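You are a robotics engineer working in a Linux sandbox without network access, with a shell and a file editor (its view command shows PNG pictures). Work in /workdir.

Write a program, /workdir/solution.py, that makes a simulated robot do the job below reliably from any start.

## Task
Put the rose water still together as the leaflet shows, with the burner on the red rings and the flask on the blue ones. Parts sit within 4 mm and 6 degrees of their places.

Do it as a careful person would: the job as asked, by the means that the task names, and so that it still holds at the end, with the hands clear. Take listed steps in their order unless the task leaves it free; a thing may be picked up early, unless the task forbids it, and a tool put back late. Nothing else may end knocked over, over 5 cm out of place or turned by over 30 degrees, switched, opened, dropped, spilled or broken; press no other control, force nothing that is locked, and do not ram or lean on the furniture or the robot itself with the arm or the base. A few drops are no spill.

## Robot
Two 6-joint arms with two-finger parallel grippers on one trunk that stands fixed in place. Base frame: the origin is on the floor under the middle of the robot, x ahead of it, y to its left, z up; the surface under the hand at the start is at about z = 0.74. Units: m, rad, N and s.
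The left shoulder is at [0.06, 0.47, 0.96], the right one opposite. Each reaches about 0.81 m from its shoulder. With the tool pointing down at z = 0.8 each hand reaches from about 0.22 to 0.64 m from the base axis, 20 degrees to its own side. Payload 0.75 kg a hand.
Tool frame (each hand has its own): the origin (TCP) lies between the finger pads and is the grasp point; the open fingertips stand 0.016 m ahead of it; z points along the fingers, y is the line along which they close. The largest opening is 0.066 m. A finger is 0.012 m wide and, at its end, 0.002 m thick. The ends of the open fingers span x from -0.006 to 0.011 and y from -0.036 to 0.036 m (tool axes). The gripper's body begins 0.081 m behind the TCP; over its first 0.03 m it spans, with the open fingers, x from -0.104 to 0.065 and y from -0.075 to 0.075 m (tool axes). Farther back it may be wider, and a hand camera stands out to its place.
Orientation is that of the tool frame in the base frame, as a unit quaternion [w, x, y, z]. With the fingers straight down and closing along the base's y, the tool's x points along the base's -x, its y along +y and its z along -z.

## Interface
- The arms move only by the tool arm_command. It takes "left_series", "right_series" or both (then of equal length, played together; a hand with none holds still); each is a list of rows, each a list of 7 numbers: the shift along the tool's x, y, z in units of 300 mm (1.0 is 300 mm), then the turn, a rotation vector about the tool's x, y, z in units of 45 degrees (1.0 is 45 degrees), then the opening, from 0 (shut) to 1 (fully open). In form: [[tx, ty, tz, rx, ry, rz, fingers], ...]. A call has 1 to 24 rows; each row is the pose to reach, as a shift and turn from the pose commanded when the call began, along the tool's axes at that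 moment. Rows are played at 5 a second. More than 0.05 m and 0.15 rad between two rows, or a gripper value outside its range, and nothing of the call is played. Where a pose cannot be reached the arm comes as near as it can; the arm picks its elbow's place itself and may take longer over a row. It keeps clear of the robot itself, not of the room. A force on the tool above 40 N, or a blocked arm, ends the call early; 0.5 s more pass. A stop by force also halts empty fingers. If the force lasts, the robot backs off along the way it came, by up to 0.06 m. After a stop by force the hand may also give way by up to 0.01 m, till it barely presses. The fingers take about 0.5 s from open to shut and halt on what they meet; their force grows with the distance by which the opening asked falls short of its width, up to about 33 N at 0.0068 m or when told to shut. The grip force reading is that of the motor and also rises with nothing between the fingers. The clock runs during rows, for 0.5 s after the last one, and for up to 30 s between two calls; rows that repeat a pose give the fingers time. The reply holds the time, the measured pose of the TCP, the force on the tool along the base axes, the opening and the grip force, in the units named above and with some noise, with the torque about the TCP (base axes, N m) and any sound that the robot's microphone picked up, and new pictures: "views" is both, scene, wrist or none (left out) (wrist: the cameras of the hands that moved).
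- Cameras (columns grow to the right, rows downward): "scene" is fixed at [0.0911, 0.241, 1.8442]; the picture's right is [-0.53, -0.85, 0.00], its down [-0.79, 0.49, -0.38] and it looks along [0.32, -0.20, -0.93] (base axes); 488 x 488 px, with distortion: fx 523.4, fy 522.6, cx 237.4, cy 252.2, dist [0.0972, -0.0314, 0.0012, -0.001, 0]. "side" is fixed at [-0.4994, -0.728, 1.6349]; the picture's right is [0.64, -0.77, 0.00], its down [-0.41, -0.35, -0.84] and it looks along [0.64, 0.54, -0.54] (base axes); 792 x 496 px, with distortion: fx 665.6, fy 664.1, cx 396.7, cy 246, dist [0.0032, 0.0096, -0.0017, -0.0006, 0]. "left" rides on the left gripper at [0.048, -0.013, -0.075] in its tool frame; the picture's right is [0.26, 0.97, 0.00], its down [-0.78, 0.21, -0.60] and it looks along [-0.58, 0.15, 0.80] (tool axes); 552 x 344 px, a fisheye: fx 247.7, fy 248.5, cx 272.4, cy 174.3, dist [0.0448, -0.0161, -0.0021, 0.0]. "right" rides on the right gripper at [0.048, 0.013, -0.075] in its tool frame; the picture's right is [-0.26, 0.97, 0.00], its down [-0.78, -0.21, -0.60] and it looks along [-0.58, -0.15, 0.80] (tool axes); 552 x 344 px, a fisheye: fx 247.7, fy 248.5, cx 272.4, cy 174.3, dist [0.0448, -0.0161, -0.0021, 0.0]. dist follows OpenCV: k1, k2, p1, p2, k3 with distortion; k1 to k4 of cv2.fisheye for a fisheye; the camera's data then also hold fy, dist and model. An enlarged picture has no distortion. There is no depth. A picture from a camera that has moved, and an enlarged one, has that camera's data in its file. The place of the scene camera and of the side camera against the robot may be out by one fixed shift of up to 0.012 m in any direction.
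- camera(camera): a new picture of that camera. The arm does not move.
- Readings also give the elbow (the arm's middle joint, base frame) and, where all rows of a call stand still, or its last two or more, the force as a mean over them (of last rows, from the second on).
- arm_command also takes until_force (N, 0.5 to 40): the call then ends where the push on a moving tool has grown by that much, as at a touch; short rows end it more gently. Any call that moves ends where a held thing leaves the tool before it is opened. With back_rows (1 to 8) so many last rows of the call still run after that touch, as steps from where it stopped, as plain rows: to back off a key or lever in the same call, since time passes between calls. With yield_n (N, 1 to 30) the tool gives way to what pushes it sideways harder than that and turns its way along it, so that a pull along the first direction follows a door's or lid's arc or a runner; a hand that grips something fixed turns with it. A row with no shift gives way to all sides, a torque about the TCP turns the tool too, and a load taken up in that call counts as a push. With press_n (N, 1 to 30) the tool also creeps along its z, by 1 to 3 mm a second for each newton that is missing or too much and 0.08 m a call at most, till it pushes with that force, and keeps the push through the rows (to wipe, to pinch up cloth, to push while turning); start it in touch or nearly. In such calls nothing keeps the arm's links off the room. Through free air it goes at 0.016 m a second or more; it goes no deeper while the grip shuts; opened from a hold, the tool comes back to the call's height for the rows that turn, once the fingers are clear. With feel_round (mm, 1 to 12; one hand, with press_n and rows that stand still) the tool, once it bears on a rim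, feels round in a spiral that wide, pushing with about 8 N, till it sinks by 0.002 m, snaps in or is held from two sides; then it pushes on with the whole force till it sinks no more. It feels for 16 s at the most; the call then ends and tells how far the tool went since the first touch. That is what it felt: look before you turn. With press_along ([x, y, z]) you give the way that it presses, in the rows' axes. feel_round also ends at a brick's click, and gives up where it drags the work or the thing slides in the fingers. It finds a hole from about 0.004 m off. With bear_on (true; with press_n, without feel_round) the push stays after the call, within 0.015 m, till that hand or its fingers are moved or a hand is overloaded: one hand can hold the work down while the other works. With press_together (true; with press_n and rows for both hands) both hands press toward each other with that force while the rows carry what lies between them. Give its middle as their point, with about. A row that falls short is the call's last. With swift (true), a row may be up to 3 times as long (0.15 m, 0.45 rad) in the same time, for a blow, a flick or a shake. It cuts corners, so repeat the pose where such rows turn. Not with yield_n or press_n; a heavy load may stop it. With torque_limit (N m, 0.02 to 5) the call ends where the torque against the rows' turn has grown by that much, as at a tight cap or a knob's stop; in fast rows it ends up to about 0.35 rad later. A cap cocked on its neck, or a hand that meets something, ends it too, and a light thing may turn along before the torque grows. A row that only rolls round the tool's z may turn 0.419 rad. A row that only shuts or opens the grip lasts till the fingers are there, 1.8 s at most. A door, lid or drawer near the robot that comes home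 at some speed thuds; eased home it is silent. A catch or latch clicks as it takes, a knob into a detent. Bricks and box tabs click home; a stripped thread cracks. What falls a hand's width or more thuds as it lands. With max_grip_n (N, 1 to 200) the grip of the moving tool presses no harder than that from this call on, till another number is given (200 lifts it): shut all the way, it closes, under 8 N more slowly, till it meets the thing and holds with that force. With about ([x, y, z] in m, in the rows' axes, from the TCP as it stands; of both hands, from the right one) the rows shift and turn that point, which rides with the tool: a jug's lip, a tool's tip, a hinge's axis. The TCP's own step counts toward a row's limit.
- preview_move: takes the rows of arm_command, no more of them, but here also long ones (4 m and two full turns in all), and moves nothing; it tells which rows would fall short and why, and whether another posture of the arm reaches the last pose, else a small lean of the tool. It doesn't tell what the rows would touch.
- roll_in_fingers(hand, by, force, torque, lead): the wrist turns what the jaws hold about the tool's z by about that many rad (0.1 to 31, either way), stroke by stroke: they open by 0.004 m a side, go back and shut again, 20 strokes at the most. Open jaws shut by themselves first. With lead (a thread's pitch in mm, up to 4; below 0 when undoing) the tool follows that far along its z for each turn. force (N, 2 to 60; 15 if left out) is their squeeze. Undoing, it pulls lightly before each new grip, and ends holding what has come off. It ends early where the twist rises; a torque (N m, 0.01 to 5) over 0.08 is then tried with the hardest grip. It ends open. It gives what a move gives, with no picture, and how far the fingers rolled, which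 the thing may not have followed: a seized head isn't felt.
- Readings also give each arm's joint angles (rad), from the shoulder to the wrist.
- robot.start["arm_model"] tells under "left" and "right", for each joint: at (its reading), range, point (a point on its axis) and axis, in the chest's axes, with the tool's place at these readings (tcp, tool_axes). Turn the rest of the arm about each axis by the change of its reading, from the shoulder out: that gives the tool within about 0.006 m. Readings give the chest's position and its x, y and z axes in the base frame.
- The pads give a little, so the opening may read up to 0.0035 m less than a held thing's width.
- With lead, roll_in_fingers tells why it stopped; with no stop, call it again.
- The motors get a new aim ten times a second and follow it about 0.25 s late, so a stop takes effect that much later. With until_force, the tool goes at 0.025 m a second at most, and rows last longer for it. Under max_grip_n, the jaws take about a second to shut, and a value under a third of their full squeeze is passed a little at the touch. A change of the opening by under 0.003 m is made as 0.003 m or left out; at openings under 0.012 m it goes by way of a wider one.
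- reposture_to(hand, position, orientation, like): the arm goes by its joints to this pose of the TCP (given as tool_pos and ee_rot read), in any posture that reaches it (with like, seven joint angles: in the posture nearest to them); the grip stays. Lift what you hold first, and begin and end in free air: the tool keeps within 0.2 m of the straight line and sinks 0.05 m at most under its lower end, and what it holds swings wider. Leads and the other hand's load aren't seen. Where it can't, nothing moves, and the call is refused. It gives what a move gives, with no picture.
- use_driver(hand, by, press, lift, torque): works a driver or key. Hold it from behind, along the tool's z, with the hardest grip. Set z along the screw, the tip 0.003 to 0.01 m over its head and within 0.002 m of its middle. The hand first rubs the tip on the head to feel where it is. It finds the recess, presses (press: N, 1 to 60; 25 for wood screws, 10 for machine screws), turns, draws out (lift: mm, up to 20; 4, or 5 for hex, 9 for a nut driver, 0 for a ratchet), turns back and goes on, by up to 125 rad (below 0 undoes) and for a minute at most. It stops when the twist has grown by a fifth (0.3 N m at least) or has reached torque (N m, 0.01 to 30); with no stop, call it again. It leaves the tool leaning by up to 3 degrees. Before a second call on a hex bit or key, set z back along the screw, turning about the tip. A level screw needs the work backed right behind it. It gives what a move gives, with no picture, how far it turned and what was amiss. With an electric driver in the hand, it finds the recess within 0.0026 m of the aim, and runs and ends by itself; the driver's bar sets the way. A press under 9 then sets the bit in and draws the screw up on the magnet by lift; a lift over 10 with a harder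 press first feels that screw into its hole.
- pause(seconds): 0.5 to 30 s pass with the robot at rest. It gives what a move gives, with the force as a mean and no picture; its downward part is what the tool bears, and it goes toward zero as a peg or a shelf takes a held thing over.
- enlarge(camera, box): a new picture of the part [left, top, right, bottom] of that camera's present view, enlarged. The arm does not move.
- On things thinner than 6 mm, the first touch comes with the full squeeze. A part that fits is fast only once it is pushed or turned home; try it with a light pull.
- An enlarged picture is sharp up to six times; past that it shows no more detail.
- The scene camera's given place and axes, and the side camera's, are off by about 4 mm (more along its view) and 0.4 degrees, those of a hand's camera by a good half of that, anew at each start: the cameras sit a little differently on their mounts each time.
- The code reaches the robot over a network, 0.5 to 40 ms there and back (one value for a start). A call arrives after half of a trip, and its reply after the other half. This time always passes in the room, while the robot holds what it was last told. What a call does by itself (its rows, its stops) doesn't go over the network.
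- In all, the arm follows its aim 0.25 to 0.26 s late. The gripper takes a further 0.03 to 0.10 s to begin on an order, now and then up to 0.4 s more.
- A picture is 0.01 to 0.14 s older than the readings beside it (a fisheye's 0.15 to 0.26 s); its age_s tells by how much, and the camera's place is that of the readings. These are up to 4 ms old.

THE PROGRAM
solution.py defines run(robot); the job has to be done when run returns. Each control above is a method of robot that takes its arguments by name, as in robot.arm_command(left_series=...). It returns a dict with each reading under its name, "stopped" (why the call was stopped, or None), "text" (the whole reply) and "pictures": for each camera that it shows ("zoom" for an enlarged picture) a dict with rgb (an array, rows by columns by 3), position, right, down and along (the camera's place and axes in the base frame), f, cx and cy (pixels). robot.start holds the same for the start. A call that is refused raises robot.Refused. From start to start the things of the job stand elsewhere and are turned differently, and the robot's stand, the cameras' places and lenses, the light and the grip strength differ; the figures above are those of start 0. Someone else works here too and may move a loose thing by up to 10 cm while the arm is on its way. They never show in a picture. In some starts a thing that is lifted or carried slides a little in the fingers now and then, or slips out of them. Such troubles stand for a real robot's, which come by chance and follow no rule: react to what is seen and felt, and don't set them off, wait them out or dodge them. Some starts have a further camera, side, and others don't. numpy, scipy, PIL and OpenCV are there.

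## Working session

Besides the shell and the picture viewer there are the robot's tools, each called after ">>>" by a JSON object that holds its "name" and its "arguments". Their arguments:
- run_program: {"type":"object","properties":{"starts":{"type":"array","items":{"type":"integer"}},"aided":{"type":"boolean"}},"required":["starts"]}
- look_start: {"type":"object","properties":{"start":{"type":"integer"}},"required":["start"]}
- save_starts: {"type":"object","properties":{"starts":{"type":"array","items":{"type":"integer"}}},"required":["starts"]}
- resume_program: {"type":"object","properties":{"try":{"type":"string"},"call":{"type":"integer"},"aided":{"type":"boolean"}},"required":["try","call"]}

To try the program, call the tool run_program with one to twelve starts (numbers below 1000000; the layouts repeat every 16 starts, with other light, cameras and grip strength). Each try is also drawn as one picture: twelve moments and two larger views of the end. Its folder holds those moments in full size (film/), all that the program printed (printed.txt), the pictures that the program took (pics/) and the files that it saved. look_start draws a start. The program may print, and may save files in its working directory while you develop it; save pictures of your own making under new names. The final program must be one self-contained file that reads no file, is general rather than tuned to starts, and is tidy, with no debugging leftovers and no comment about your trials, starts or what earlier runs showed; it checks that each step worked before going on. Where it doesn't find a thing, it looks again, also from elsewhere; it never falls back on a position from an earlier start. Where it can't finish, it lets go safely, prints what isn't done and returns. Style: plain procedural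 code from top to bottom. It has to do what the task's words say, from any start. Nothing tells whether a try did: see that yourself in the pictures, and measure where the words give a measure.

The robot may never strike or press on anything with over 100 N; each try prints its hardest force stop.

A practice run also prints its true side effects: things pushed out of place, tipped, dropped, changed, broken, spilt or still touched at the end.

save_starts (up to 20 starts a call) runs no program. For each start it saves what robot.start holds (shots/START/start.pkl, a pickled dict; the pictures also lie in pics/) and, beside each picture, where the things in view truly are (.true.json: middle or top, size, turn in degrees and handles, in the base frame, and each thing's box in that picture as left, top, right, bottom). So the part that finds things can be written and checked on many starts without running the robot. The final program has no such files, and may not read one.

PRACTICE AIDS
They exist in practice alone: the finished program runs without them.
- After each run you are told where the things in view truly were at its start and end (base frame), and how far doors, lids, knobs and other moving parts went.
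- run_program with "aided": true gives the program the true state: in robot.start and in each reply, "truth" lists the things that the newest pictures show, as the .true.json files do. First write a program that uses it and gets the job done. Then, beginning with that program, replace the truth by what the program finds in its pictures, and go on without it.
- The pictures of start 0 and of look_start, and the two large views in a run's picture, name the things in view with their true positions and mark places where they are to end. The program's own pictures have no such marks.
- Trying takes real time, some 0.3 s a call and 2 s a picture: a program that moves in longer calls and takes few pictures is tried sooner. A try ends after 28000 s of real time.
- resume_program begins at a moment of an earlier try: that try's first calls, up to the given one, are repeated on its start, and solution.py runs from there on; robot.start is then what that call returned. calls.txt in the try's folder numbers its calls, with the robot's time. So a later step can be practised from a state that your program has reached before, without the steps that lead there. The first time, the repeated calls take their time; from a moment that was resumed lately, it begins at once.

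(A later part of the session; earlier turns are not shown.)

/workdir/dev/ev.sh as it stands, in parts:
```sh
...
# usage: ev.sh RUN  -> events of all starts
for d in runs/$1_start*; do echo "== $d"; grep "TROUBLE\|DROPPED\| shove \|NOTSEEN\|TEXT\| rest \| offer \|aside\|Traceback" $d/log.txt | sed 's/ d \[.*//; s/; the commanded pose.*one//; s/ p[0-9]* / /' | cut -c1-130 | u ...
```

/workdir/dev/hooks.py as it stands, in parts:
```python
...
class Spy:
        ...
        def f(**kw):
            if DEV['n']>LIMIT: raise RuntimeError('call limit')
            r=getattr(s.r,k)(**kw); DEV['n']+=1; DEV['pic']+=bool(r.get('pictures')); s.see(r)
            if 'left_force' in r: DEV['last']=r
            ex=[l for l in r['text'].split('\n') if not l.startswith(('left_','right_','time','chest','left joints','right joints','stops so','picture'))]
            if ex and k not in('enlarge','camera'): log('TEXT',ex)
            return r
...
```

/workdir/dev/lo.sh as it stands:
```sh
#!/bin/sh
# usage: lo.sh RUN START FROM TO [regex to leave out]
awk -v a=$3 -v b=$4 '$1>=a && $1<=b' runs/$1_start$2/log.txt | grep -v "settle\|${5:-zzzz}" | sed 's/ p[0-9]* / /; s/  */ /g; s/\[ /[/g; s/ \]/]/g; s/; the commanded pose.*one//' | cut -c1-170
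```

>>> {"name": "run_program", "arguments": {"starts": [113,117,121,125,114,112,115,119,122,124], "aided": true}}

```text
start 113: the program ran to its end; ended at 1072 s after 693 calls; force stops 0; side effects: none; picture: runs/027_start113/film.png
truly, at the start (base frame, m): still base middle [0.437, 0.058, 0.751], turned -90.0 degrees; spirit burner middle [0.303, 0.273, 0.767], turned -81.0 degrees; wick holder middle [0.28, 0.47, 0.755], turned 53.0 degrees; stove ring middle [0.352, 0.445, 0.783], turned -95.0 degrees; copper boiler middle [0.544, 0.424, 0.782], turned 129.0 degrees; brass column middle [0.363, 0.349, 0.776], turned 116.0 degrees; petal basket middle [0.412, 0.264, 0.777], turned -95.0 degrees; onion dome middle [0.514, 0.285, 0.779], turned -95.0 degrees; blue flask middle [0.245, -0.183, 0.759], turned 82.0 degrees; small funnel middle [0.331, -0.103, 0.757], turned 112.0 degrees; tripod middle [0.503, -0.354, 0.795], turned -90.0 degrees; cooling bucket middle [0.458, -0.153, 0.785], turned 123.0 degrees; cooling coil middle [0.39, -0.276, 0.801], turned 123.0 degrees; swan neck pipe middle [0.55, -0.219, 0.797], turned -90.0 degrees; thermometer middle [0.388, -0.39, 0.764], turned -140.0 degrees; boiler board middle [0.43, 0.358, 0.752], turned -95.0 degrees
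truly, at the end (base frame, m): still base middle [0.437, 0.058, 0.751], turned -90.0 degrees; spirit burner middle [0.438, 0.122, 0.773], turned -97.0 degrees; wick holder middle [0.438, 0.122, 0.793], turned 20.0 degrees; stove ring middle [0.438, 0.123, 0.789], turned -24.0 degrees; copper boiler middle [0.438, 0.123, 0.847], turned 34.0 degrees; brass column middle [0.439, 0.122, 0.896], turned 93.0 degrees; petal basket middle [0.439, 0.122, 0.909], turned -103.0 degrees; onion dome middle [0.439, 0.123, 0.943], turned -116.0 degrees; blue flask middle [0.437, -0.012, 0.781], turned -15.0 degrees; small funnel middle [0.436, -0.012, 0.811], turned -126.0 degrees; tripod middle [0.436, -0.012, 0.801], turned -91.0 degrees; cooling bucket middle [0.436, -0.012, 0.875], turned 86.0 degrees; cooling coil middle [0.436, -0.012, 0.884], turned 6.0 degrees; swan neck pipe middle [0.437, 0.055, 0.967], turned -91.0 degrees; thermometer middle [0.439, 0.122, 1.01], turned 118.0 degrees
Looking again, as dropped boiler.
Looking again, as dropped bucket.
Looking again, as dropped coil.
Looking again, as dropped thermometer.
The still is put together.
calls 693 real 2131 cpu 356

start 117: the program ran to its end; ended at 1223 s after 785 calls; force stops 0; side effects: none; picture: runs/027_start117/film.png
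truly, at the start (base frame, m): still base middle [0.467, 0.031, 0.751], turned -95.0 degrees; spirit burner middle [0.27, 0.264, 0.764], turned -110.0 degrees; wick holder middle [0.584, 0.387, 0.75], turned 91.0 degrees; stove ring middle [0.361, 0.452, 0.783], turned 81.0 degrees; copper boiler middle [0.571, 0.481, 0.779], turned 35.0 degrees; brass column middle [0.414, 0.337, 0.776], turned 7.0 degrees; petal basket middle [0.419, 0.262, 0.777], turned -85.0 degrees; onion dome middle [0.502, 0.35, 0.779], turned 44.0 degrees; blue flask middle [0.333, -0.102, 0.768], turned 73.0 degrees; small funnel middle [0.318, -0.223, 0.768], turned 27.0 degrees; tripod middle [0.433, -0.37, 0.795], turned -95.0 degrees; cooling bucket middle [0.409, -0.229, 0.785], turned -149.0 degrees; cooling coil middle [0.349, -0.479, 0.771], turned -178.0 degrees; swan neck pipe middle [0.531, -0.235, 0.797], turned -93.0 degrees; thermometer middle [0.284, -0.281, 0.764], turned -160.0 degrees; boiler board middle [0.42, 0.358, 0.752], turned -85.0 degrees
truly, at the end (base frame, m): still base middle [0.467, 0.031, 0.751], turned -95.0 degrees; spirit burner middle [0.473, 0.095, 0.773], turned 37.0 degrees; wick holder middle [0.473, 0.095, 0.793], turned 47.0 degrees; stove ring middle [0.472, 0.095, 0.789], turned 148.0 degrees; copper boiler middle [0.472, 0.095, 0.847], turned 11.0 degrees; brass column middle [0.471, 0.095, 0.896], turned -125.0 degrees; petal basket middle [0.47, 0.096, 0.909], turned 165.0 degrees; onion dome middle [0.47, 0.096, 0.943], turned 12.0 degrees; blue flask middle [0.461, -0.039, 0.781], turned 66.0 degrees; small funnel middle [0.462, -0.039, 0.811], turned -77.0 degrees; tripod middle [0.462, -0.039, 0.801], turned -94.0 degrees; cooling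 bucket middle [0.462, -0.039, 0.875], turned -154.0 degrees; cooling coil middle [0.314, -0.481, 0.771], turned -138.0 degrees; swan neck pipe middle [0.531, -0.235, 0.797], turned -93.0 degrees; thermometer middle [0.284, -0.281, 0.764], turned -160.0 degrees
Looking again, as dropped stove.
Looking again, as dropped boiler.
Looking again, as the fingers did not shut on the coil.
Looking again, as the fingers did not shut on the coil.
Looking again, as the fingers did not shut on the coil.
Looking again, as the fingers did not shut on the coil.
Looking again, as the fingers did not shut on the coil.
Looking again, as the fingers did not shut on the coil.
Looking again, as the fingers did not shut on the coil.
Looking again, as the fingers did not shut on the coil.
Not done; these parts are not in place: coil, pipe, thermometer
calls 785 real 2130 cpu 324

start 121: the program ran to its end; ended at 1220 s after 852 calls; force stops 0; side effects: still flask broken; picture: runs/027_start121/film.png
truly, at the start (base frame, m): still base middle [0.39, 0.077, 0.751], turned -162.0 degrees; spirit burner middle [0.28, 0.312, 0.763], turned -62.0 degrees; wick holder middle [0.433, 0.401, 0.765], turned 43.0 degrees; stove ring middle [0.349, 0.45, 0.783], turned -171.0 degrees; copper boiler middle [0.563, 0.4, 0.782], turned 134.0 degrees; brass column middle [0.417, 0.334, 0.776], turned -91.0 degrees; petal basket middle [0.431, 0.244, 0.777], turned -91.0 degrees; onion dome middle [0.548, 0.239, 0.779], turned -127.0 degrees; blue flask middle [0.292, -0.074, 0.76], turned 176.0 degrees; small funnel middle [0.317, -0.179, 0.767], turned 107.0 degrees; tripod middle [0.413, -0.384, 0.795], turned -169.0 degrees; cooling bucket middle [0.427, -0.17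, 0.785], turned -93.0 degrees; cooling coil middle [0.293, -0.463, 0.771], turned -3.0 degrees; swan neck pipe middle [0.532, -0.224, 0.797], turned -93.0 degrees; thermometer middle [0.474, -0.297, 0.764], turned -100.0 degrees; boiler board middle [0.442, 0.339, 0.752], turned -91.0 degrees
truly, at the end (base frame, m): still base middle [0.39, 0.077, 0.751], turned -162.0 degrees; spirit burner middle [0.452, 0.098, 0.773], turned -162.0 degrees; wick holder middle [0.452, 0.097, 0.793], turned 30.0 degrees; stove ring middle [0.451, 0.097, 0.789], turned -82.0 degrees; copper boiler middle [0.452, 0.097, 0.847], turned 103.0 degrees; brass column middle [0.452, 0.097, 0.896], turned -112.0 degrees; petal basket middle [0.453, 0.097, 0.909], turned -110.0 degrees; onion dome middle [0.453, 0.098, 0.943], turned 167.0 degrees; blue flask middle [-8.707, 1.284, -60.018], turned 122.0 degrees; small funnel middle [0.317, -0.179, 0.767], turned 107.0 degrees; tripod middle [0.413, -0.384, 0.795], turned -169.0 degrees; cooling bucket middle [0.427, -0.17, 0.785], turned -93.0 degrees; cooling coil middle [0.293, -0.463, 0.771], turned -3.0 degrees; swan neck pipe middle [0.532, -0.224, 0.797], turned -93.0 degrees; thermometer middle [0.474, -0.297, 0.764], turned -100.0 degrees; cooler board middle [0.418, -0.262, 0.771], turned -93.0 degrees
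Looking again, as dropped burner.
Looking again, as dropped wick.
Looking again, as dropped dome.
Looking again, as dropped flask.
Looking again, as the flask is not seen where it should be.
Looking again, as the flask is not seen where it should be.
Looking again, as the flask is not seen where it should be.
Looking again, as the flask is not seen where it should be.
Looking again, as the flask is not seen where it should be.
Looking again, as the flask is not seen where it should be.
Looking again, as the flask is not seen where it should be.
Not done; these parts are not in place: flask, funnel, tripod, bucket, coil, pipe, thermometer
calls 852 real 2277 cpu 459

start 125: the program ran to its end; ended at 1276 s after 827 calls; force stops 0; side effects: none; picture: runs/027_start125/film.png
truly, at the start (base frame, m): still base middle [0.522, 0.039, 0.751], turned 74.0 degrees; spirit burner middle [0.382, 0.25, 0.765], turned -117.0 degrees; wick holder middle [0.66, 0.3, 0.765], turned 1.0 degrees; stove ring middle [0.38, 0.376, 0.781], turned -78.0 degrees; copper boiler middle [0.577, 0.439, 0.782], turned 78.0 degrees; brass column middle [0.513, 0.333, 0.776], turned -90.0 degrees; petal basket middle [0.472, 0.255, 0.777], turned 139.0 degrees; onion dome middle [0.6, 0.263, 0.779], turned 96.0 degrees; blue flask middle [0.39, -0.159, 0.775], turned -124.0 degrees; small funnel middle [0.4, -0.225, 0.767], turned -70.0 degrees; tripod middle [0.449, -0.4, 0.795], turned 123.0 degrees; cooling bucket middle [0.56, -0.189, 0.785], turned -25.0 degrees; cooling coil middle [0.572, -0.311, 0.801], turned -41.0 degrees; swan neck pipe middle [0.643, -0.238, 0.797], turned -92.0 degrees; thermometer middle [0.407, -0.301, 0.764], turned -109.0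 degrees; boiler board middle [0.538, 0.338, 0.752], turned -90.0 degrees
truly, at the end (base frame, m): still base middle [0.441, 0.016, 0.751], turned 95.0 degrees; spirit burner middle [0.447, -0.048, 0.773], turned 2.0 degrees; wick holder middle [0.447, -0.048, 0.793], turned 34.0 degrees; stove ring middle [0.446, -0.047, 0.789], turned 13.0 degrees; copper boiler middle [0.446, -0.047, 0.847], turned 20.0 degrees; brass column middle [0.446, -0.048, 0.896], turned -66.0 degrees; petal basket middle [0.446, -0.048, 0.909], turned 77.0 degrees; onion dome middle [0.445, -0.048, 0.943], turned 98.0 degrees; blue flask middle [0.434, 0.087, 0.781], turned 108.0 degrees; small funnel middle [0.435, 0.087, 0.811], turned 176.0 degrees; tripod middle [0.435, 0.085, 0.801], turned 95.0 degrees; cooling bucket middle [0.434, 0.085, 0.875], turned 26.0 degrees; cooling coil middle [0.435, 0.085, 0.884], turned -49.0 degrees; swan neck pipe middle [0.441, 0.019, 0.967], turned 94.0 degrees; thermometer middle [0.446, -0.048, 1.01], turned 164.0 degrees
Looking again, as dropped wick.
Looking again, as dropped boiler.
Looking again, as dropped basket.
Looking again, as dropped flask.
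Looking again, as the bucket is not seen where it should be.
The still is put together.
calls 827 real 2416 cpu 425

start 114: the program ran to its end; ended at 1462 s after 822 calls; force stops 0; side effects: none; picture: runs/027_start114/film.png
truly, at the start (base frame, m): still base middle [0.451, -0.023, 0.751], turned -173.0 degrees; spirit burner middle [0.338, 0.235, 0.767], turned 25.0 degrees; wick holder middle [0.404, 0.487, 0.755], turned -137.0 degrees; stove ring middle [0.316, 0.463, 0.781], turned 74.0 degrees; copper boiler middle [0.545, 0.484, 0.781], turned 152.0 degrees; brass column middle [0.413, 0.333, 0.776], turned -90.0 degrees; petal basket middle [0.44, 0.255, 0.777], turned -179.0 degrees; onion dome middle [0.526, 0.307, 0.779], turned -166.0 degrees; blue flask middle [0.308, -0.162, 0.775], turned 18.0 degrees; small funnel middle [0.359, -0.242, 0.767], turned 47.0 degrees; tripod middle [0.5, -0.382, 0.795], turned 98.0 degrees; cooling bucket middle [0.443, -0.17, 0.785], turned -90.0 degrees; cooling coil middle [0.516, -0.248, 0.781], turned -78.0 degrees; swan neck pipe middle [0.55, -0.219, 0.797], turned -90.0 degrees; thermometer middle [0.308, -0.356, 0.764], turned 131.0 degrees; boiler board middle [0.438, 0.338, 0.752], turned -90.0 degrees
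truly, at the end (base frame, m): still base middle [0.451, -0.023, 0.751], turned -173.0 degrees; spirit burner middle [0.515, -0.016, 0.773], turned -85.0 degrees; wick holder middle [0.515, -0.016, 0.793], turned 23.0 degrees; stove ring middle [0.515, -0.015, 0.789], turned -102.0 degrees; copper boiler middle [0.515, -0.016, 0.847], turned 32.0 degrees; brass column middle [0.516, -0.015, 0.896], turned 145.0 degrees; petal basket middle [0.516, -0.016, 0.909], turned 77.0 degrees; onion dome middle [0.515, -0.015, 0.943], turned 127.0 degrees; blue flask middle [0.381, -0.031, 0.781], turned 19.0 degrees; small funnel middle [0.382, -0.031, 0.811], turned -45.0 degrees; tripod middle [0.381, -0.03, 0.801], turned -174.0 degrees; cooling bucket middle [0.38, -0.031, 0.875], turned -113.0 degrees; cooling coil middle [0.381, -0.03, 0.884], turned -70.0 degrees; swan neck pipe middle [0.448, -0.022, 0.968], turned -173.0 degrees; thermometer middle [0.515, -0.014, 1.01], turned 93.0 degrees
Looking again, as the fingers did not shut on the wick.
Looking again, as the wick is not seen where it should be.
Looking again, as dropped dome.
Looking again, as dropped bucket.
Looking again, as dropped pipe.
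Looking again, as dropped thermometer.
The still is put together.
calls 822 real 2690 cpu 510

start 112: the program ran to its end; ended at 950 s after 709 calls; force stops 0; side effects: none; picture: runs/027_start112/film.png
truly, at the start (base frame, m): still base middle [0.508, 0.036, 0.751], turned -95.0 degrees; spirit burner middle [0.321, 0.233, 0.767], turned -4.0 degrees; wick holder middle [0.47, 0.335, 0.765], turned -95.0 degrees; stove ring middle [0.313, 0.414, 0.783], turned -113.0 degrees; copper boiler middle [0.513, 0.41, 0.782], turned -90.0 degrees; brass column middle [0.413, 0.333, 0.776], turned -90.0 degrees; petal basket middle [0.428, 0.243, 0.777], turned -90.0 degrees; onion dome middle [0.571, 0.293, 0.779], turned -173.0 degrees; blue flask middle [0.443, -0.179, 0.775], turned 60.0 degrees; small funnel middle [0.362, -0.099, 0.757], turned -170.0 degrees; tripod middle [0.575, -0.381, 0.792], turned 119.0 degrees; cooling bucket middle [0.307, -0.023, 0.775], turned -170.0 degrees; cooling coil middle [0.402, -0.351, 0.801], turned -171.0 degrees; swan neck pipe middle [0.55, -0.219, 0.797], turned -90.0 degrees; thermometer middle [0.289, -0.384, 0.763], turned 165.0 degrees; boiler board middle [0.438, 0.338, 0.752], turned -90.0 degrees
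truly, at the end (base frame, m): still base middle [0.478, 0.026, 0.751], turned -87.0 degrees; spirit burner middle [0.475, 0.09, 0.773], turned -30.0 degrees; wick holder middle [0.475, 0.09, 0.793], turned -145.0 degrees; stove ring middle [0.474, 0.091, 0.789], turned 98.0 degrees; copper boiler middle [0.474, 0.091, 0.847], turned -130.0 degrees; brass column middle [0.473, 0.092, 0.896], turned -99.0 degrees; petal basket middle [0.474, 0.092, 0.909], turned -30.0 degrees; onion dome middle [0.474, 0.092, 0.943], turned 114.0 degrees; blue flask middle [0.481, -0.043, 0.781], turned 73.0 degrees; small funnel middle [0.481, -0.043, 0.811], turned -40.0 degrees; tripod middle [0.482, -0.044, 0.801], turned 153.0 degrees; cooling bucket middle [0.239, -0.06, 0.777], turned 109.0 degrees; cooling coil middle [0.402, -0.351, 0.801], turned -171.0 degrees; swan neck pipe middle [0.55, -0.219, 0.797], turned -90.0 degrees; thermometer middle [0.289, -0.384, 0.763], turned 165.0 degrees
Looking again, as dropped burner.
Looking again, as dropped basket.
Looking again, as dropped dome.
Looking again, as dropped bucket.
Looking again, as there is no way to take the bucket.
Looking again, as there is no way to take the bucket.
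Looking again, as there is no way to take the bucket.
Looking again, as there is no way to take the bucket.
Looking again, as there is no way to take the bucket.
Looking again, as there is no way to take the bucket.
Looking again, as there is no way to take the bucket.
Not done; these parts are not in place: bucket, coil, pipe, thermometer
calls 709 real 1772 cpu 259

start 115: the program ran to its end; ended at 1046 s after 690 calls; force stops 0; side effects: none; picture: runs/027_start115/film.png
truly, at the start (base frame, m): still base middle [0.539, 0.042, 0.751], turned -91.0 degrees; spirit burner middle [0.384, 0.254, 0.767], turned -91.0 degrees; wick holder middle [0.33, 0.247, 0.755], turned -7.0 degrees; stove ring middle [0.402, 0.466, 0.783], turned -151.0 degrees; copper boiler middle [0.559, 0.476, 0.782], turned 140.0 degrees; brass column middle [0.574, 0.361, 0.776], turned 6.0 degrees; petal basket middle [0.462, 0.321, 0.777], turned -174.0 degrees; onion dome middle [0.579, 0.277, 0.779], turned -91.0 degrees; blue flask middle [0.361, -0.155, 0.775], turned -11.0 degrees; small funnel middle [0.335, -0.237, 0.757], turned 133.0 degrees; tripod middle [0.476, -0.278, 0.795], turned -10.0 degrees; cooling bucket middle [0.366, -0.058, 0.775], turned -148.0 degrees; cooling coil middle [0.384, -0.476, 0.771], turned 1.0 degrees; swan neck pipe middle [0.6, -0.219, 0.797], turned -90.0 degrees; thermometer middle [0.706, -0.314, 0.755], turned 33.0 degrees; cooler board middle [0.488, -0.262, 0.771], turned -90.0 degrees
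truly, at the end (base frame, m): still base middle [0.5, 0.022, 0.751], turned -76.0 degrees; spirit burner middle [0.484, 0.085, 0.773], turned 0.0 degrees; wick holder middle [0.485, 0.085, 0.793], turned 88.0 degrees; stove ring middle [0.484, 0.084, 0.789], turned 52.0 degrees; copper boiler middle [0.484, 0.084, 0.847], turned 90.0 degrees; brass column middle [0.483, 0.084, 0.896], turned -19.0 degrees; petal basket middle [0.484, 0.083, 0.909], turned 89.0 degrees; onion dome middle [0.483, 0.085, 0.943], turned -4.0 degrees; blue flask middle [0.517, -0.045, 0.781], turned 68.0 degrees; small funnel middle [0.517, -0.044, 0.811], turned -176.0 degrees; tripod middle [0.516, -0.045, 0.801], turned -76.0 degrees; cooling bucket middle [0.516, -0.045, 0.875], turned -169.0 degrees; cooling coil middle [0.516, -0.044, 0.884], turned 122.0 degrees; swan neck pipe middle [0.5, 0.02, 0.967], turned -75.0 degrees; thermometer middle [0.483, 0.085, 1.01], turned 152.0 degrees
Looking again, as dropped burner.
Looking again, as dropped basket.
Looking again, as dropped dome.
Looking again, as dropped tripod.
The still is put together.
calls 690 real 1967 cpu 279

start 119: the program ran to its end; ended at 1136 s after 773 calls; force stops 0; side effects: none; picture: runs/027_start119/film.png
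truly, at the start (base frame, m): still base middle [0.487, 0.091, 0.751], turned -69.0 degrees; spirit burner middle [0.471, 0.47, 0.767], turned -104.0 degrees; wick holder middle [0.305, 0.433, 0.765], turned 121.0 degrees; stove ring middle [0.352, 0.536, 0.781], turned 124.0 degrees; copper boiler middle [0.581, 0.468, 0.782], turned 79.0 degrees; brass column middle [0.397, 0.388, 0.776], turned -30.0 degrees; petal basket middle [0.428, 0.293, 0.777], turned -90.0 degrees; onion dome middle [0.508, 0.332, 0.779], turned 35.0 degrees; blue flask middle [0.366, -0.116, 0.775], turned -36.0 degrees; small funnel middle [0.288, 0.014, 0.757], turned -150.0 degrees; tripod middle [0.541, -0.33, 0.795], turned 91.0 degrees; cooling bucket middle [0.443, -0.12, 0.785], turned -90.0 degrees; cooling coil middle [0.367, -0.345, 0.801], turned -18.0 degrees; swan neck pipe middle [0.55, -0.169, 0.797], turned -90.0 degrees; thermometer middle [0.502, -0.208, 0.764], turned -39.0 degrees; boiler board middle [0.438, 0.388, 0.752], turned -90.0 degrees
truly, at the end (base frame, m): still base middle [0.403, 0.08, 0.751], turned -55.0 degrees; spirit burner middle [0.367, 0.132, 0.773], turned 177.0 degrees; wick holder middle [0.367, 0.132, 0.793], turned 17.0 degrees; stove ring middle [0.366, 0.133, 0.789], turned 122.0 degrees; copper boiler middle [0.366, 0.133, 0.847], turned 61.0 degrees; brass column middle [0.367, 0.133, 0.896], turned -58.0 degrees; petal basket middle [0.367, 0.134, 0.909], turned -39.0 degrees; onion dome middle [0.367, 0.133, 0.943], turned 13.0 degrees; blue flask middle [0.442, 0.023, 0.781], turned 13.0 degrees; small funnel middle [0.443, 0.022, 0.811], turned -85.0 degrees; tripod middle [0.443, 0.023, 0.801], turned -175.0 degrees; cooling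 bucket middle [0.444, 0.022, 0.875], turned -81.0 degrees; cooling coil middle [0.444, 0.023, 0.884], turned 165.0 degrees; swan neck pipe middle [0.406, 0.078, 0.967], turned -55.0 degrees; thermometer middle [0.368, 0.134, 1.01], turned -48.0 degrees
Looking again, as dropped wick.
Looking again, as dropped boiler.
Looking again, as stopped in row 8 (left hand): the held thing left the tool; the commanded pose is now the measured one.
Looking again, as dropped basket.
Looking again, as dropped coil.
The still is put together.
calls 773 real 2151 cpu 331

start 122: the program ran to its end; ended at 1278 s after 785 calls; force stops 0; side effects: none; picture: runs/027_start122/film.png
truly, at the start (base frame, m): still base middle [0.536, 0.052, 0.751], turned 28.0 degrees; spirit burner middle [0.424, 0.261, 0.767], turned -92.0 degrees; wick holder middle [0.494, 0.44, 0.765], turned 88.0 degrees; stove ring middle [0.398, 0.42, 0.783], turned 33.0 degrees; copper boiler middle [0.634, 0.398, 0.782], turned 155.0 degrees; brass column middle [0.508, 0.345, 0.776], turned -92.0 degrees; petal basket middle [0.519, 0.254, 0.777], turned -92.0 degrees; onion dome middle [0.624, 0.249, 0.779], turned -53.0 degrees; blue flask middle [0.415, -0.146, 0.775], turned 155.0 degrees; small funnel middle [0.438, -0.237, 0.769], turned -90.0 degrees; tripod middle [0.662, -0.371, 0.795], turned 100.0 degrees; cooling bucket middle [0.543, -0.17, 0.785], turned -90.0 degrees; cooling coil middle [0.512, -0.325, 0.801], turned 6.0 degrees; swan neck pipe middle [0.65, -0.219, 0.797], turned -90.0 degrees; thermometer middle [0.387, -0.334, 0.754], turned -121.0 degrees; boiler board middle [0.533, 0.349, 0.752], turned -92.0 degrees
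truly, at the end (base frame, m): still base middle [0.491, -0.004, 0.751], turned 26.0 degrees; spirit burner middle [0.434, -0.032, 0.773], turned -56.0 degrees; wick holder middle [0.434, -0.032, 0.793], turned -66.0 degrees; stove ring middle [0.434, -0.032, 0.789], turned -147.0 degrees; copper boiler middle [0.434, -0.032, 0.847], turned 49.0 degrees; brass column middle [0.434, -0.031, 0.896], turned 174.0 degrees; petal basket middle [0.433, -0.032, 0.909], turned -92.0 degrees; onion dome middle [0.434, -0.031, 0.943], turned -110.0 degrees; blue flask middle [0.457, -0.106, 0.77], turned 173.0 degrees; small funnel middle [0.438, -0.237, 0.769], turned -90.0 degrees; tripod middle [0.662, -0.371, 0.795], turned 100.0 degrees; cooling bucket middle [0.543, -0.17, 0.785], turned -90.0 degrees; cooling coil middle [0.512, -0.325, 0.801], turned 6.0 degrees; swan neck pipe middle [0.65, -0.219, 0.797], turned -90.0 degrees; thermometer middle [0.387, -0.334, 0.754], turned -121.0 degrees
Looking again, as the base is not seen where it should be.
Looking again, as stopped in row 6 (left hand): the held thing left the tool; the commanded pose is now the measured one.
Looking again, as dropped burner.
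Looking again, as dropped boiler.
Looking again, as dropped basket.
Looking again, as there is no way to take the flask.
Looking again, as there is no way to take the flask.
Looking again, as there is no way to take the flask.
Looking again, as there is no way to take the flask.
Looking again, as there is no way to take the flask.
Looking again, as there is no way to take the flask.
Looking again, as there is no way to take the flask.
Not done; these parts are not in place: flask, funnel, tripod, bucket, coil, pipe, thermometer
calls 785 real 2332 cpu 476

start 124: the program ran to its end; ended at 1202 s after 746 calls; force stops 0; side effects: none; picture: runs/027_start124/film.png
truly, at the start (base frame, m): still base middle [0.513, 0.042, 0.751], turned -98.0 degrees; spirit burner middle [0.352, 0.259, 0.767], turned 66.0 degrees; wick holder middle [0.331, 0.319, 0.755], turned -165.0 degrees; stove ring middle [0.435, 0.455, 0.783], turned 49.0 degrees; copper boiler middle [0.621, 0.493, 0.779], turned -86.0 degrees; brass column middle [0.463, 0.333, 0.776], turned -90.0 degrees; petal basket middle [0.452, 0.233, 0.777], turned 67.0 degrees; onion dome middle [0.545, 0.308, 0.779], turned -49.0 degrees; blue flask middle [0.383, -0.103, 0.769], turned -4.0 degrees; small funnel middle [0.364, -0.197, 0.767], turned -35.0 degrees; tripod middle [0.553, -0.354, 0.795], turned -90.0 degrees; cooling bucket middle [0.517, -0.171, 0.785], turned -157.0 degrees; cooling coil middle [0.44, -0.311, 0.801], turned -78.0 degrees; swan neck pipe middle [0.6, -0.219, 0.797], turned -90.0 degrees; thermometer middle [0.648, -0.329, 0.754], turned -23.0 degrees; cooler board middle [0.488, -0.262, 0.771], turned -90.0 degrees
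truly, at the end (base frame, m): still base middle [0.488, 0.021, 0.751], turned -90.0 degrees; spirit burner middle [0.489, 0.086, 0.773], turned 161.0 degrees; wick holder middle [0.489, 0.086, 0.793], turned -71.0 degrees; stove ring middle [0.488, 0.086, 0.789], turned 3.0 degrees; copper boiler middle [0.489, 0.086, 0.847], turned -159.0 degrees; brass column middle [0.489, 0.086, 0.896], turned -163.0 degrees; petal basket middle [0.489, 0.086, 0.909], turned 53.0 degrees; onion dome middle [0.488, 0.086, 0.943], turned -77.0 degrees; blue flask middle [0.488, -0.049, 0.781], turned -31.0 degrees; small funnel middle [0.489, -0.049, 0.811], turned -115.0 degrees; tripod middle [0.488, -0.049, 0.801], turned 30.0 degrees; cooling bucket middle [0.489, -0.049, 0.875], turned -178.0 degrees; cooling coil middle [0.489, -0.049, 0.884], turned 94.0 degrees; swan neck pipe middle [0.489, 0.019, 0.967], turned -89.0 degrees; thermometer middle [0.488, 0.086, 1.01], turned -22.0 degrees
Looking again, as dropped column.
Looking again, as dropped funnel.
Looking again, as stopped in row 8 (right hand): the held thing left the tool; the commanded pose is now the measured one.
Looking again, as dropped bucket.
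Looking again, as dropped pipe.
The still is put together.
calls 746 real 2383 cpu 405
```

```bash
cd /workdir; dev/lo.sh 027 117 500 640 "around\|park\|free_hand\|see [a-z]* s0" | head -70
```

```text
506 SURVEYED lost set() seated ['burner', 'wick', 'stove', 'boiler', 'column', 'basket', 'dome', 'flask', 'funnel', 'tripod', 'bucket'] cpu 195
506 PLAN coil right w16 lean 48 at [308. -478. 771.] tilt 91
506 approach right coil
511 see coil r0.55/381 d [1.4 -1.6 -0.4] [2.5 -92.1 0.5] hands 0.0 0.7 err [-4.4 0.8 0.1] tilt 90/90
511 PLAN coil right w16 lean 47 at [310. -479. 771.] tilt 90
511 approach right coil
514 see coil r0.56/381 d [0.1 -0.2 0.1] [0.2 -0.3 0.1] hands 0.0 0.0 err [-4.5 0.7 -0.] tilt 90/90
514 GRASP coil right tilt -45 w 0.016 q [0.6 0.5 2.1 -0.6 1.2 2.4]
515 glide [1.5 1.2 -1.1] F [1.4, 3.2, 4.0]
516 see coil r0.52/350 d [0. -0.7 -0.3] [-0.2 -0.3 -0.1] hands 0.0 0.1 err [-4.5 -0. -0.4] tilt 90/90
517 glide [0.5 1.4 -0.8] F [2.4, 2.8, 2.9]
518 glide [0.9 1.3 -0.9] F [2.2, 1.5, -1.6]
519 glide [0.9 1.3 -0.9] F [0.3, 1.0, -0.6]
520 glide [0.8 1.1 -0.6] F [0.2, 1.5, -0.8]
522 TROUBLE in grasp the fingers did not shut on the coil
524 open_hand right
527 glide [1.2 1.8 -1.6] F [-0.8, -1.5, -6.9]
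527 SURVEY lost set()
549 SURVEYED lost set() seated ['burner', 'wick', 'stove', 'boiler', 'column', 'basket', 'dome', 'flask', 'funnel', 'tripod', 'bucket'] cpu 210
549 PLAN coil right w16 lean 41 at [309. -480. 771.] tilt 90
549 approach right coil
553 see coil r0.63/394 d [0.6 -0.2 0.6] [0.1 0.6 -0.3] hands 0.0 0.0 err [-3.9 -0.5 -0.1] tilt 90/90
553 GRASP coil right tilt 60 w 0.016 q [0.4 0.6 2. -0.3 1.3 -1.1]
554 glide [1.2 0.5 -0.6] F [1.6, 2.1, 5.1]
555 see coil r0.63/388 d [0. -0.2 0.] [0. -0.1 0.] hands 0.0 0.0 err [-3.8 -0.7 -0.2] tilt 90/90
556 glide [1.4 0.8 -0.7] F [1.3, 1.5, 4.3]
557 glide [1.2 0.7 -0.9] F [4.8, 3.3, -5.8]
558 glide [0.7 0.6 -0.8] F [7.7, 3.2, -5.9]
560 TROUBLE in grasp the fingers did not shut on the coil
562 open_hand right
565 glide [1.4 1.1 -1.7] F [-0.8, -1.5, -7.6]
565 SURVEY lost set()
586 SURVEYED lost set() seated ['burner', 'wick', 'stove', 'boiler', 'column', 'basket', 'dome', 'flask', 'funnel', 'tripod', 'bucket'] cpu 220
586 PLAN coil right w16 lean 30 at [310. -481. 771.] tilt 90
586 approach right coil
590 see coil r0.61/402 d [0. 0.2 0.1] [-0.3 4.4 -0.2] hands 0.0 0.0 err [-3.7 -0.9 -0.3] tilt 90/90
590 GRASP coil right tilt 60 w 0.016 q [0.5 0.4 2.3 -0.5 0.9 -0.7]
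591 glide [2.2 1.7 -0.2] F [-6.5, -3.8, 2.7]
592 see coil r0.59/389 d [0.1 0.1 -0.1] [0.1 -0.2 -0.] hands 0.0 0.0 err [-3.6 -0.9 -0.5] tilt 90/90
593 glide [0.7 0.9 -0.3] F [2.3, 1.4, 4.1]
595 TROUBLE in grasp the fingers did not shut on the coil
597 open_hand right
600 glide [1.9 1.6 -1.] F [-0.9, -1.9, -8.0]
600 SURVEY lost set()
621 SURVEYED lost set() seated ['burner', 'wick', 'stove', 'boiler', 'column', 'basket', 'dome', 'flask', 'funnel', 'tripod', 'bucket'] cpu 229
621 PLAN coil right w16 lean 45 at [310. -482. 771.] tilt 90
621 approach right coil
626 see coil r0.56/376 d [-0.2 0.3 0.2] [0.1 -2.2 -0.7] hands 0.0 0.0 err [-4. -0.8 0.] tilt 90/90
626 GRASP coil right tilt -45 w 0.016 q [0.6 0.5 2.2 -0.7 1.1 2.7]
627 glide [0.6 0.9 -1.1] F [2.1, 3.1, 3.3]
628 see coil r0.52/347 d [-0. -0.1 -0.1] [-0.1 -0.3 0.4] hands 0.0 0.0 err [-4. -1. -0.2] tilt 90/90
629 glide [1. 0.3 -0.6] F [0.4, 1.7, 4.9]
631 TROUBLE in grasp the fingers did not shut on the coil
633 open_hand right
636 glide [1.7 1.8 -1.6] F [-1.6, -1.8, -7.8]
636 SURVEY lost set()
```

```bash
cd /workdir && grep "flask\|TROUBLE\|DRAG\|dragged" runs/027_start122/log.txt | sed 's/ p[0-9]* / /; s/  */ /g; s/\[ /[/g; s/ \]/]/g; s/; the commanded pose.*one//; s/ d \[.*hands/ hands/' | cut -c1-150 | head -50
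```

```text
17 detect scene top eye flask 0.82 [423. -148.8 777.1] tilt 7
41 DRAG left 0.048 [-32.2 -55.8 0. -0. 0. -121.3]
59 dragged [553.9 36.4 808.]
80 see flask s0.64/106 hands 0.0 0.0 err [7.9 -3. 1.8] tilt 0/0
84 DRAG right 0.055 [-20. 0. 0. -0. 0. -27.9]
87 TROUBLE in lose the base is not seen where it should be
106 see flask s0.65/106 hands 0.0 0.0 err [8.4 -3.5 2.] tilt 0/0
110 DRAG left 0.055 [-79.3 0.1 0. 0. -0. -104.2]
120 TROUBLE in play stopped in row 6 (left hand): the held thing left the tool
143 see flask s0.66/106 hands 0.0 0.0 err [8.4 -3.3 1.8] tilt 0/0
147 DRAG left 0.055 [-62.6 -16.7 0. -0. -0. -42.3]
163 dragged [442. -3.6 810.3]
182 see flask s0.66/106 hands 0.0 0.0 err [8.8 -3.2 0.2] tilt 0/0
186 DRAG right 0.055 [-17.3 -10. 0. -0. 0. 4.1]
200 dragged [447.4 -53.4 812.]
219 see flask s0.66/106 hands 0.0 0.0 err [8.8 -3.2 0.3] tilt 0/0
237 TROUBLE in follow dropped burner
257 see flask s0.67/106 hands 0.0 0.0 err [8.7 -3.1 0.7] tilt 0/0
378 TROUBLE in follow dropped boiler
399 see flask s0.64/106 hands 0.0 0.0 err [8.6 -3.2 1.2] tilt 1/0
491 TROUBLE in follow dropped basket
511 see flask s0.66/106 hands 0.0 0.0 err [8.8 -3.3 1.2] tilt 0/0
581 PLAN flask right w0 lean 20 shove at [424. -149. 776.] tilt 1
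581 approach right flask
588 see flask r0.86/31 hands 0.0 1.0 err [7.9 -3.2 0.] tilt 5/0
588 PLAN flask right w0 lean 20 shove at [422. -149. 776.] tilt 5
588 approach right flask
591 see flask r0.73/43 hands 0.0 0.1 err [8.1 -3.9 0.9] tilt 4/0
594 MOVED flask err [-33.8 -43.8 5.8] tilt 4/52 lost {'flask'} real 1736 cpu 302
596 SURVEY lost {'flask'}
614 detect scene top eye flask 0.67 [464.3 -109.2 776.1] tilt 122
618 TROUBLE in plan_move there is no way to take the flask
620 SURVEY lost {'flask'}
637 detect scene top eye flask 0.67 [464.3 -109.2 776.2] tilt 122
641 TROUBLE in plan_move there is no way to take the flask
643 SURVEY lost {'flask'}
660 detect scene top eye flask 0.67 [464.2 -109. 776.2] tilt 123
664 TROUBLE in plan_move there is no way to take the flask
666 SURVEY lost {'flask'}
683 detect scene top eye flask 0.67 [464.4 -109.1 776.] tilt 122
687 TROUBLE in plan_move there is no way to take the flask
689 SURVEY lost {'flask'}
706 detect scene top eye flask 0.67 [464.3 -109. 776.] tilt 123
710 TROUBLE in plan_move there is no way to take the flask
712 SURVEY lost {'flask'}
729 detect scene top eye flask 0.67 [464.3 -109. 776.1] tilt 123
733 TROUBLE in plan_move there is no way to take the flask
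735 SURVEY lost {'flask'}
752 detect scene top eye flask 0.66 [464.4 -109.1 776.2] tilt 122
756 TROUBLE in plan_move there is no way to take the flask
```

```bash
cd /workdir && dev/lo.sh 027 117 440 506 "around\|park\|free_hand\|see [a-z]* s0" | tail -22; python dev/sn.py 4 400 27:117:476,511,516,555 27:122:588,591; ls runs/027_start122/film; python - <<'EOF'
import cv2,glob,numpy as np
a=cv2.imread('v/a.png'); f=sorted(glob.glob('runs/027_start122/film/*'))
print(f[-3:],a.shape)
EOF
```

```text
463 see bucket r0.71/199 l0.67/132 d [0. 0.1 -0.2] [-0.2 -0.1 0.] hands 0.1 0.1 off [0.5 0.1 0.5] 0.1 err [-0.6 -7.4 -0.5] tilt 0/0
463 open_hand right
466 glide [0.6 0.6 0.3] F [2.4, 2.8, -4.6]
468 see bucket r0.71/224 l0.70/147 d [0. 0.1 0.2] [-0.1 -0.1 -0.] hands 0.1 0.2 off [0.6 0.2 0.6] 0.1 err [-0.7 -7.2 -0.4] tilt 0/0
468 DONE bucket err [-0.7 -7.2 -0.4] tilt 0/0 lost real 1334 cpu 180
468 PLAN coil right w16 lean 38 at [346. -480. 774.] tilt 83
468 approach right coil
472 see coil r0.43/418 d [-35.4 -1. -6.1] [-5.9 7.1 2.7] hands 0.0 2.2 err [-1.1 -1. -2.7] tilt 89/90
472 PLAN coil right w16 lean 29 at [311. -481. 770.] tilt 89
472 approach right coil
475 see coil r0.58/405 d [-0.3 0.9 2.5] [-0.9 1.3 -0.] hands 0.0 0.1 err [-3.9 2.7 0.8] tilt 91/90
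475 GRASP coil right tilt 60 w 0.016 q [0.5 0.4 2.3 -0.5 0.9 -0.7]
476 glide [1.9 1.7 0.3] F [-4.6, -2.0, 5.1]
477 see coil r0.57/411 d [-0.2 0. 0.2] [0.1 -0.2 0.1] hands 0.0 0.0 err [-4. 2.7 0.5] tilt 91/90
478 glide [0.1 0.6 -0.4] F [3.4, 2.3, 5.2]
480 TROUBLE in grasp the fingers did not shut on the coil
482 open_hand right
485 glide [1.5 1.5 -1.7] F [-0.4, -0.7, -8.1]
485 SURVEY lost set()
506 SURVEYED lost set() seated ['burner', 'wick', 'stove', 'boiler', 'column', 'basket', 'dome', 'flask', 'funnel', 'tripod', 'bucket'] cpu 195
506 PLAN coil right w16 lean 48 at [308. -478. 771.] tilt 91
506 approach right coil
00_0s.png
01_64s.png
02_87s.png
03_134s.png
04_208s.png
05_292s.png
06_368s.png
07_522s.png
08_722s.png
09_971s.png
10_1081s.png
11_1278s.png
['runs/027_start122/film/09_971s.png', 'runs/027_start122/film/10_1081s.png', 'runs/027_start122/film/11_1278s.png'] (800, 1600, 3)
```

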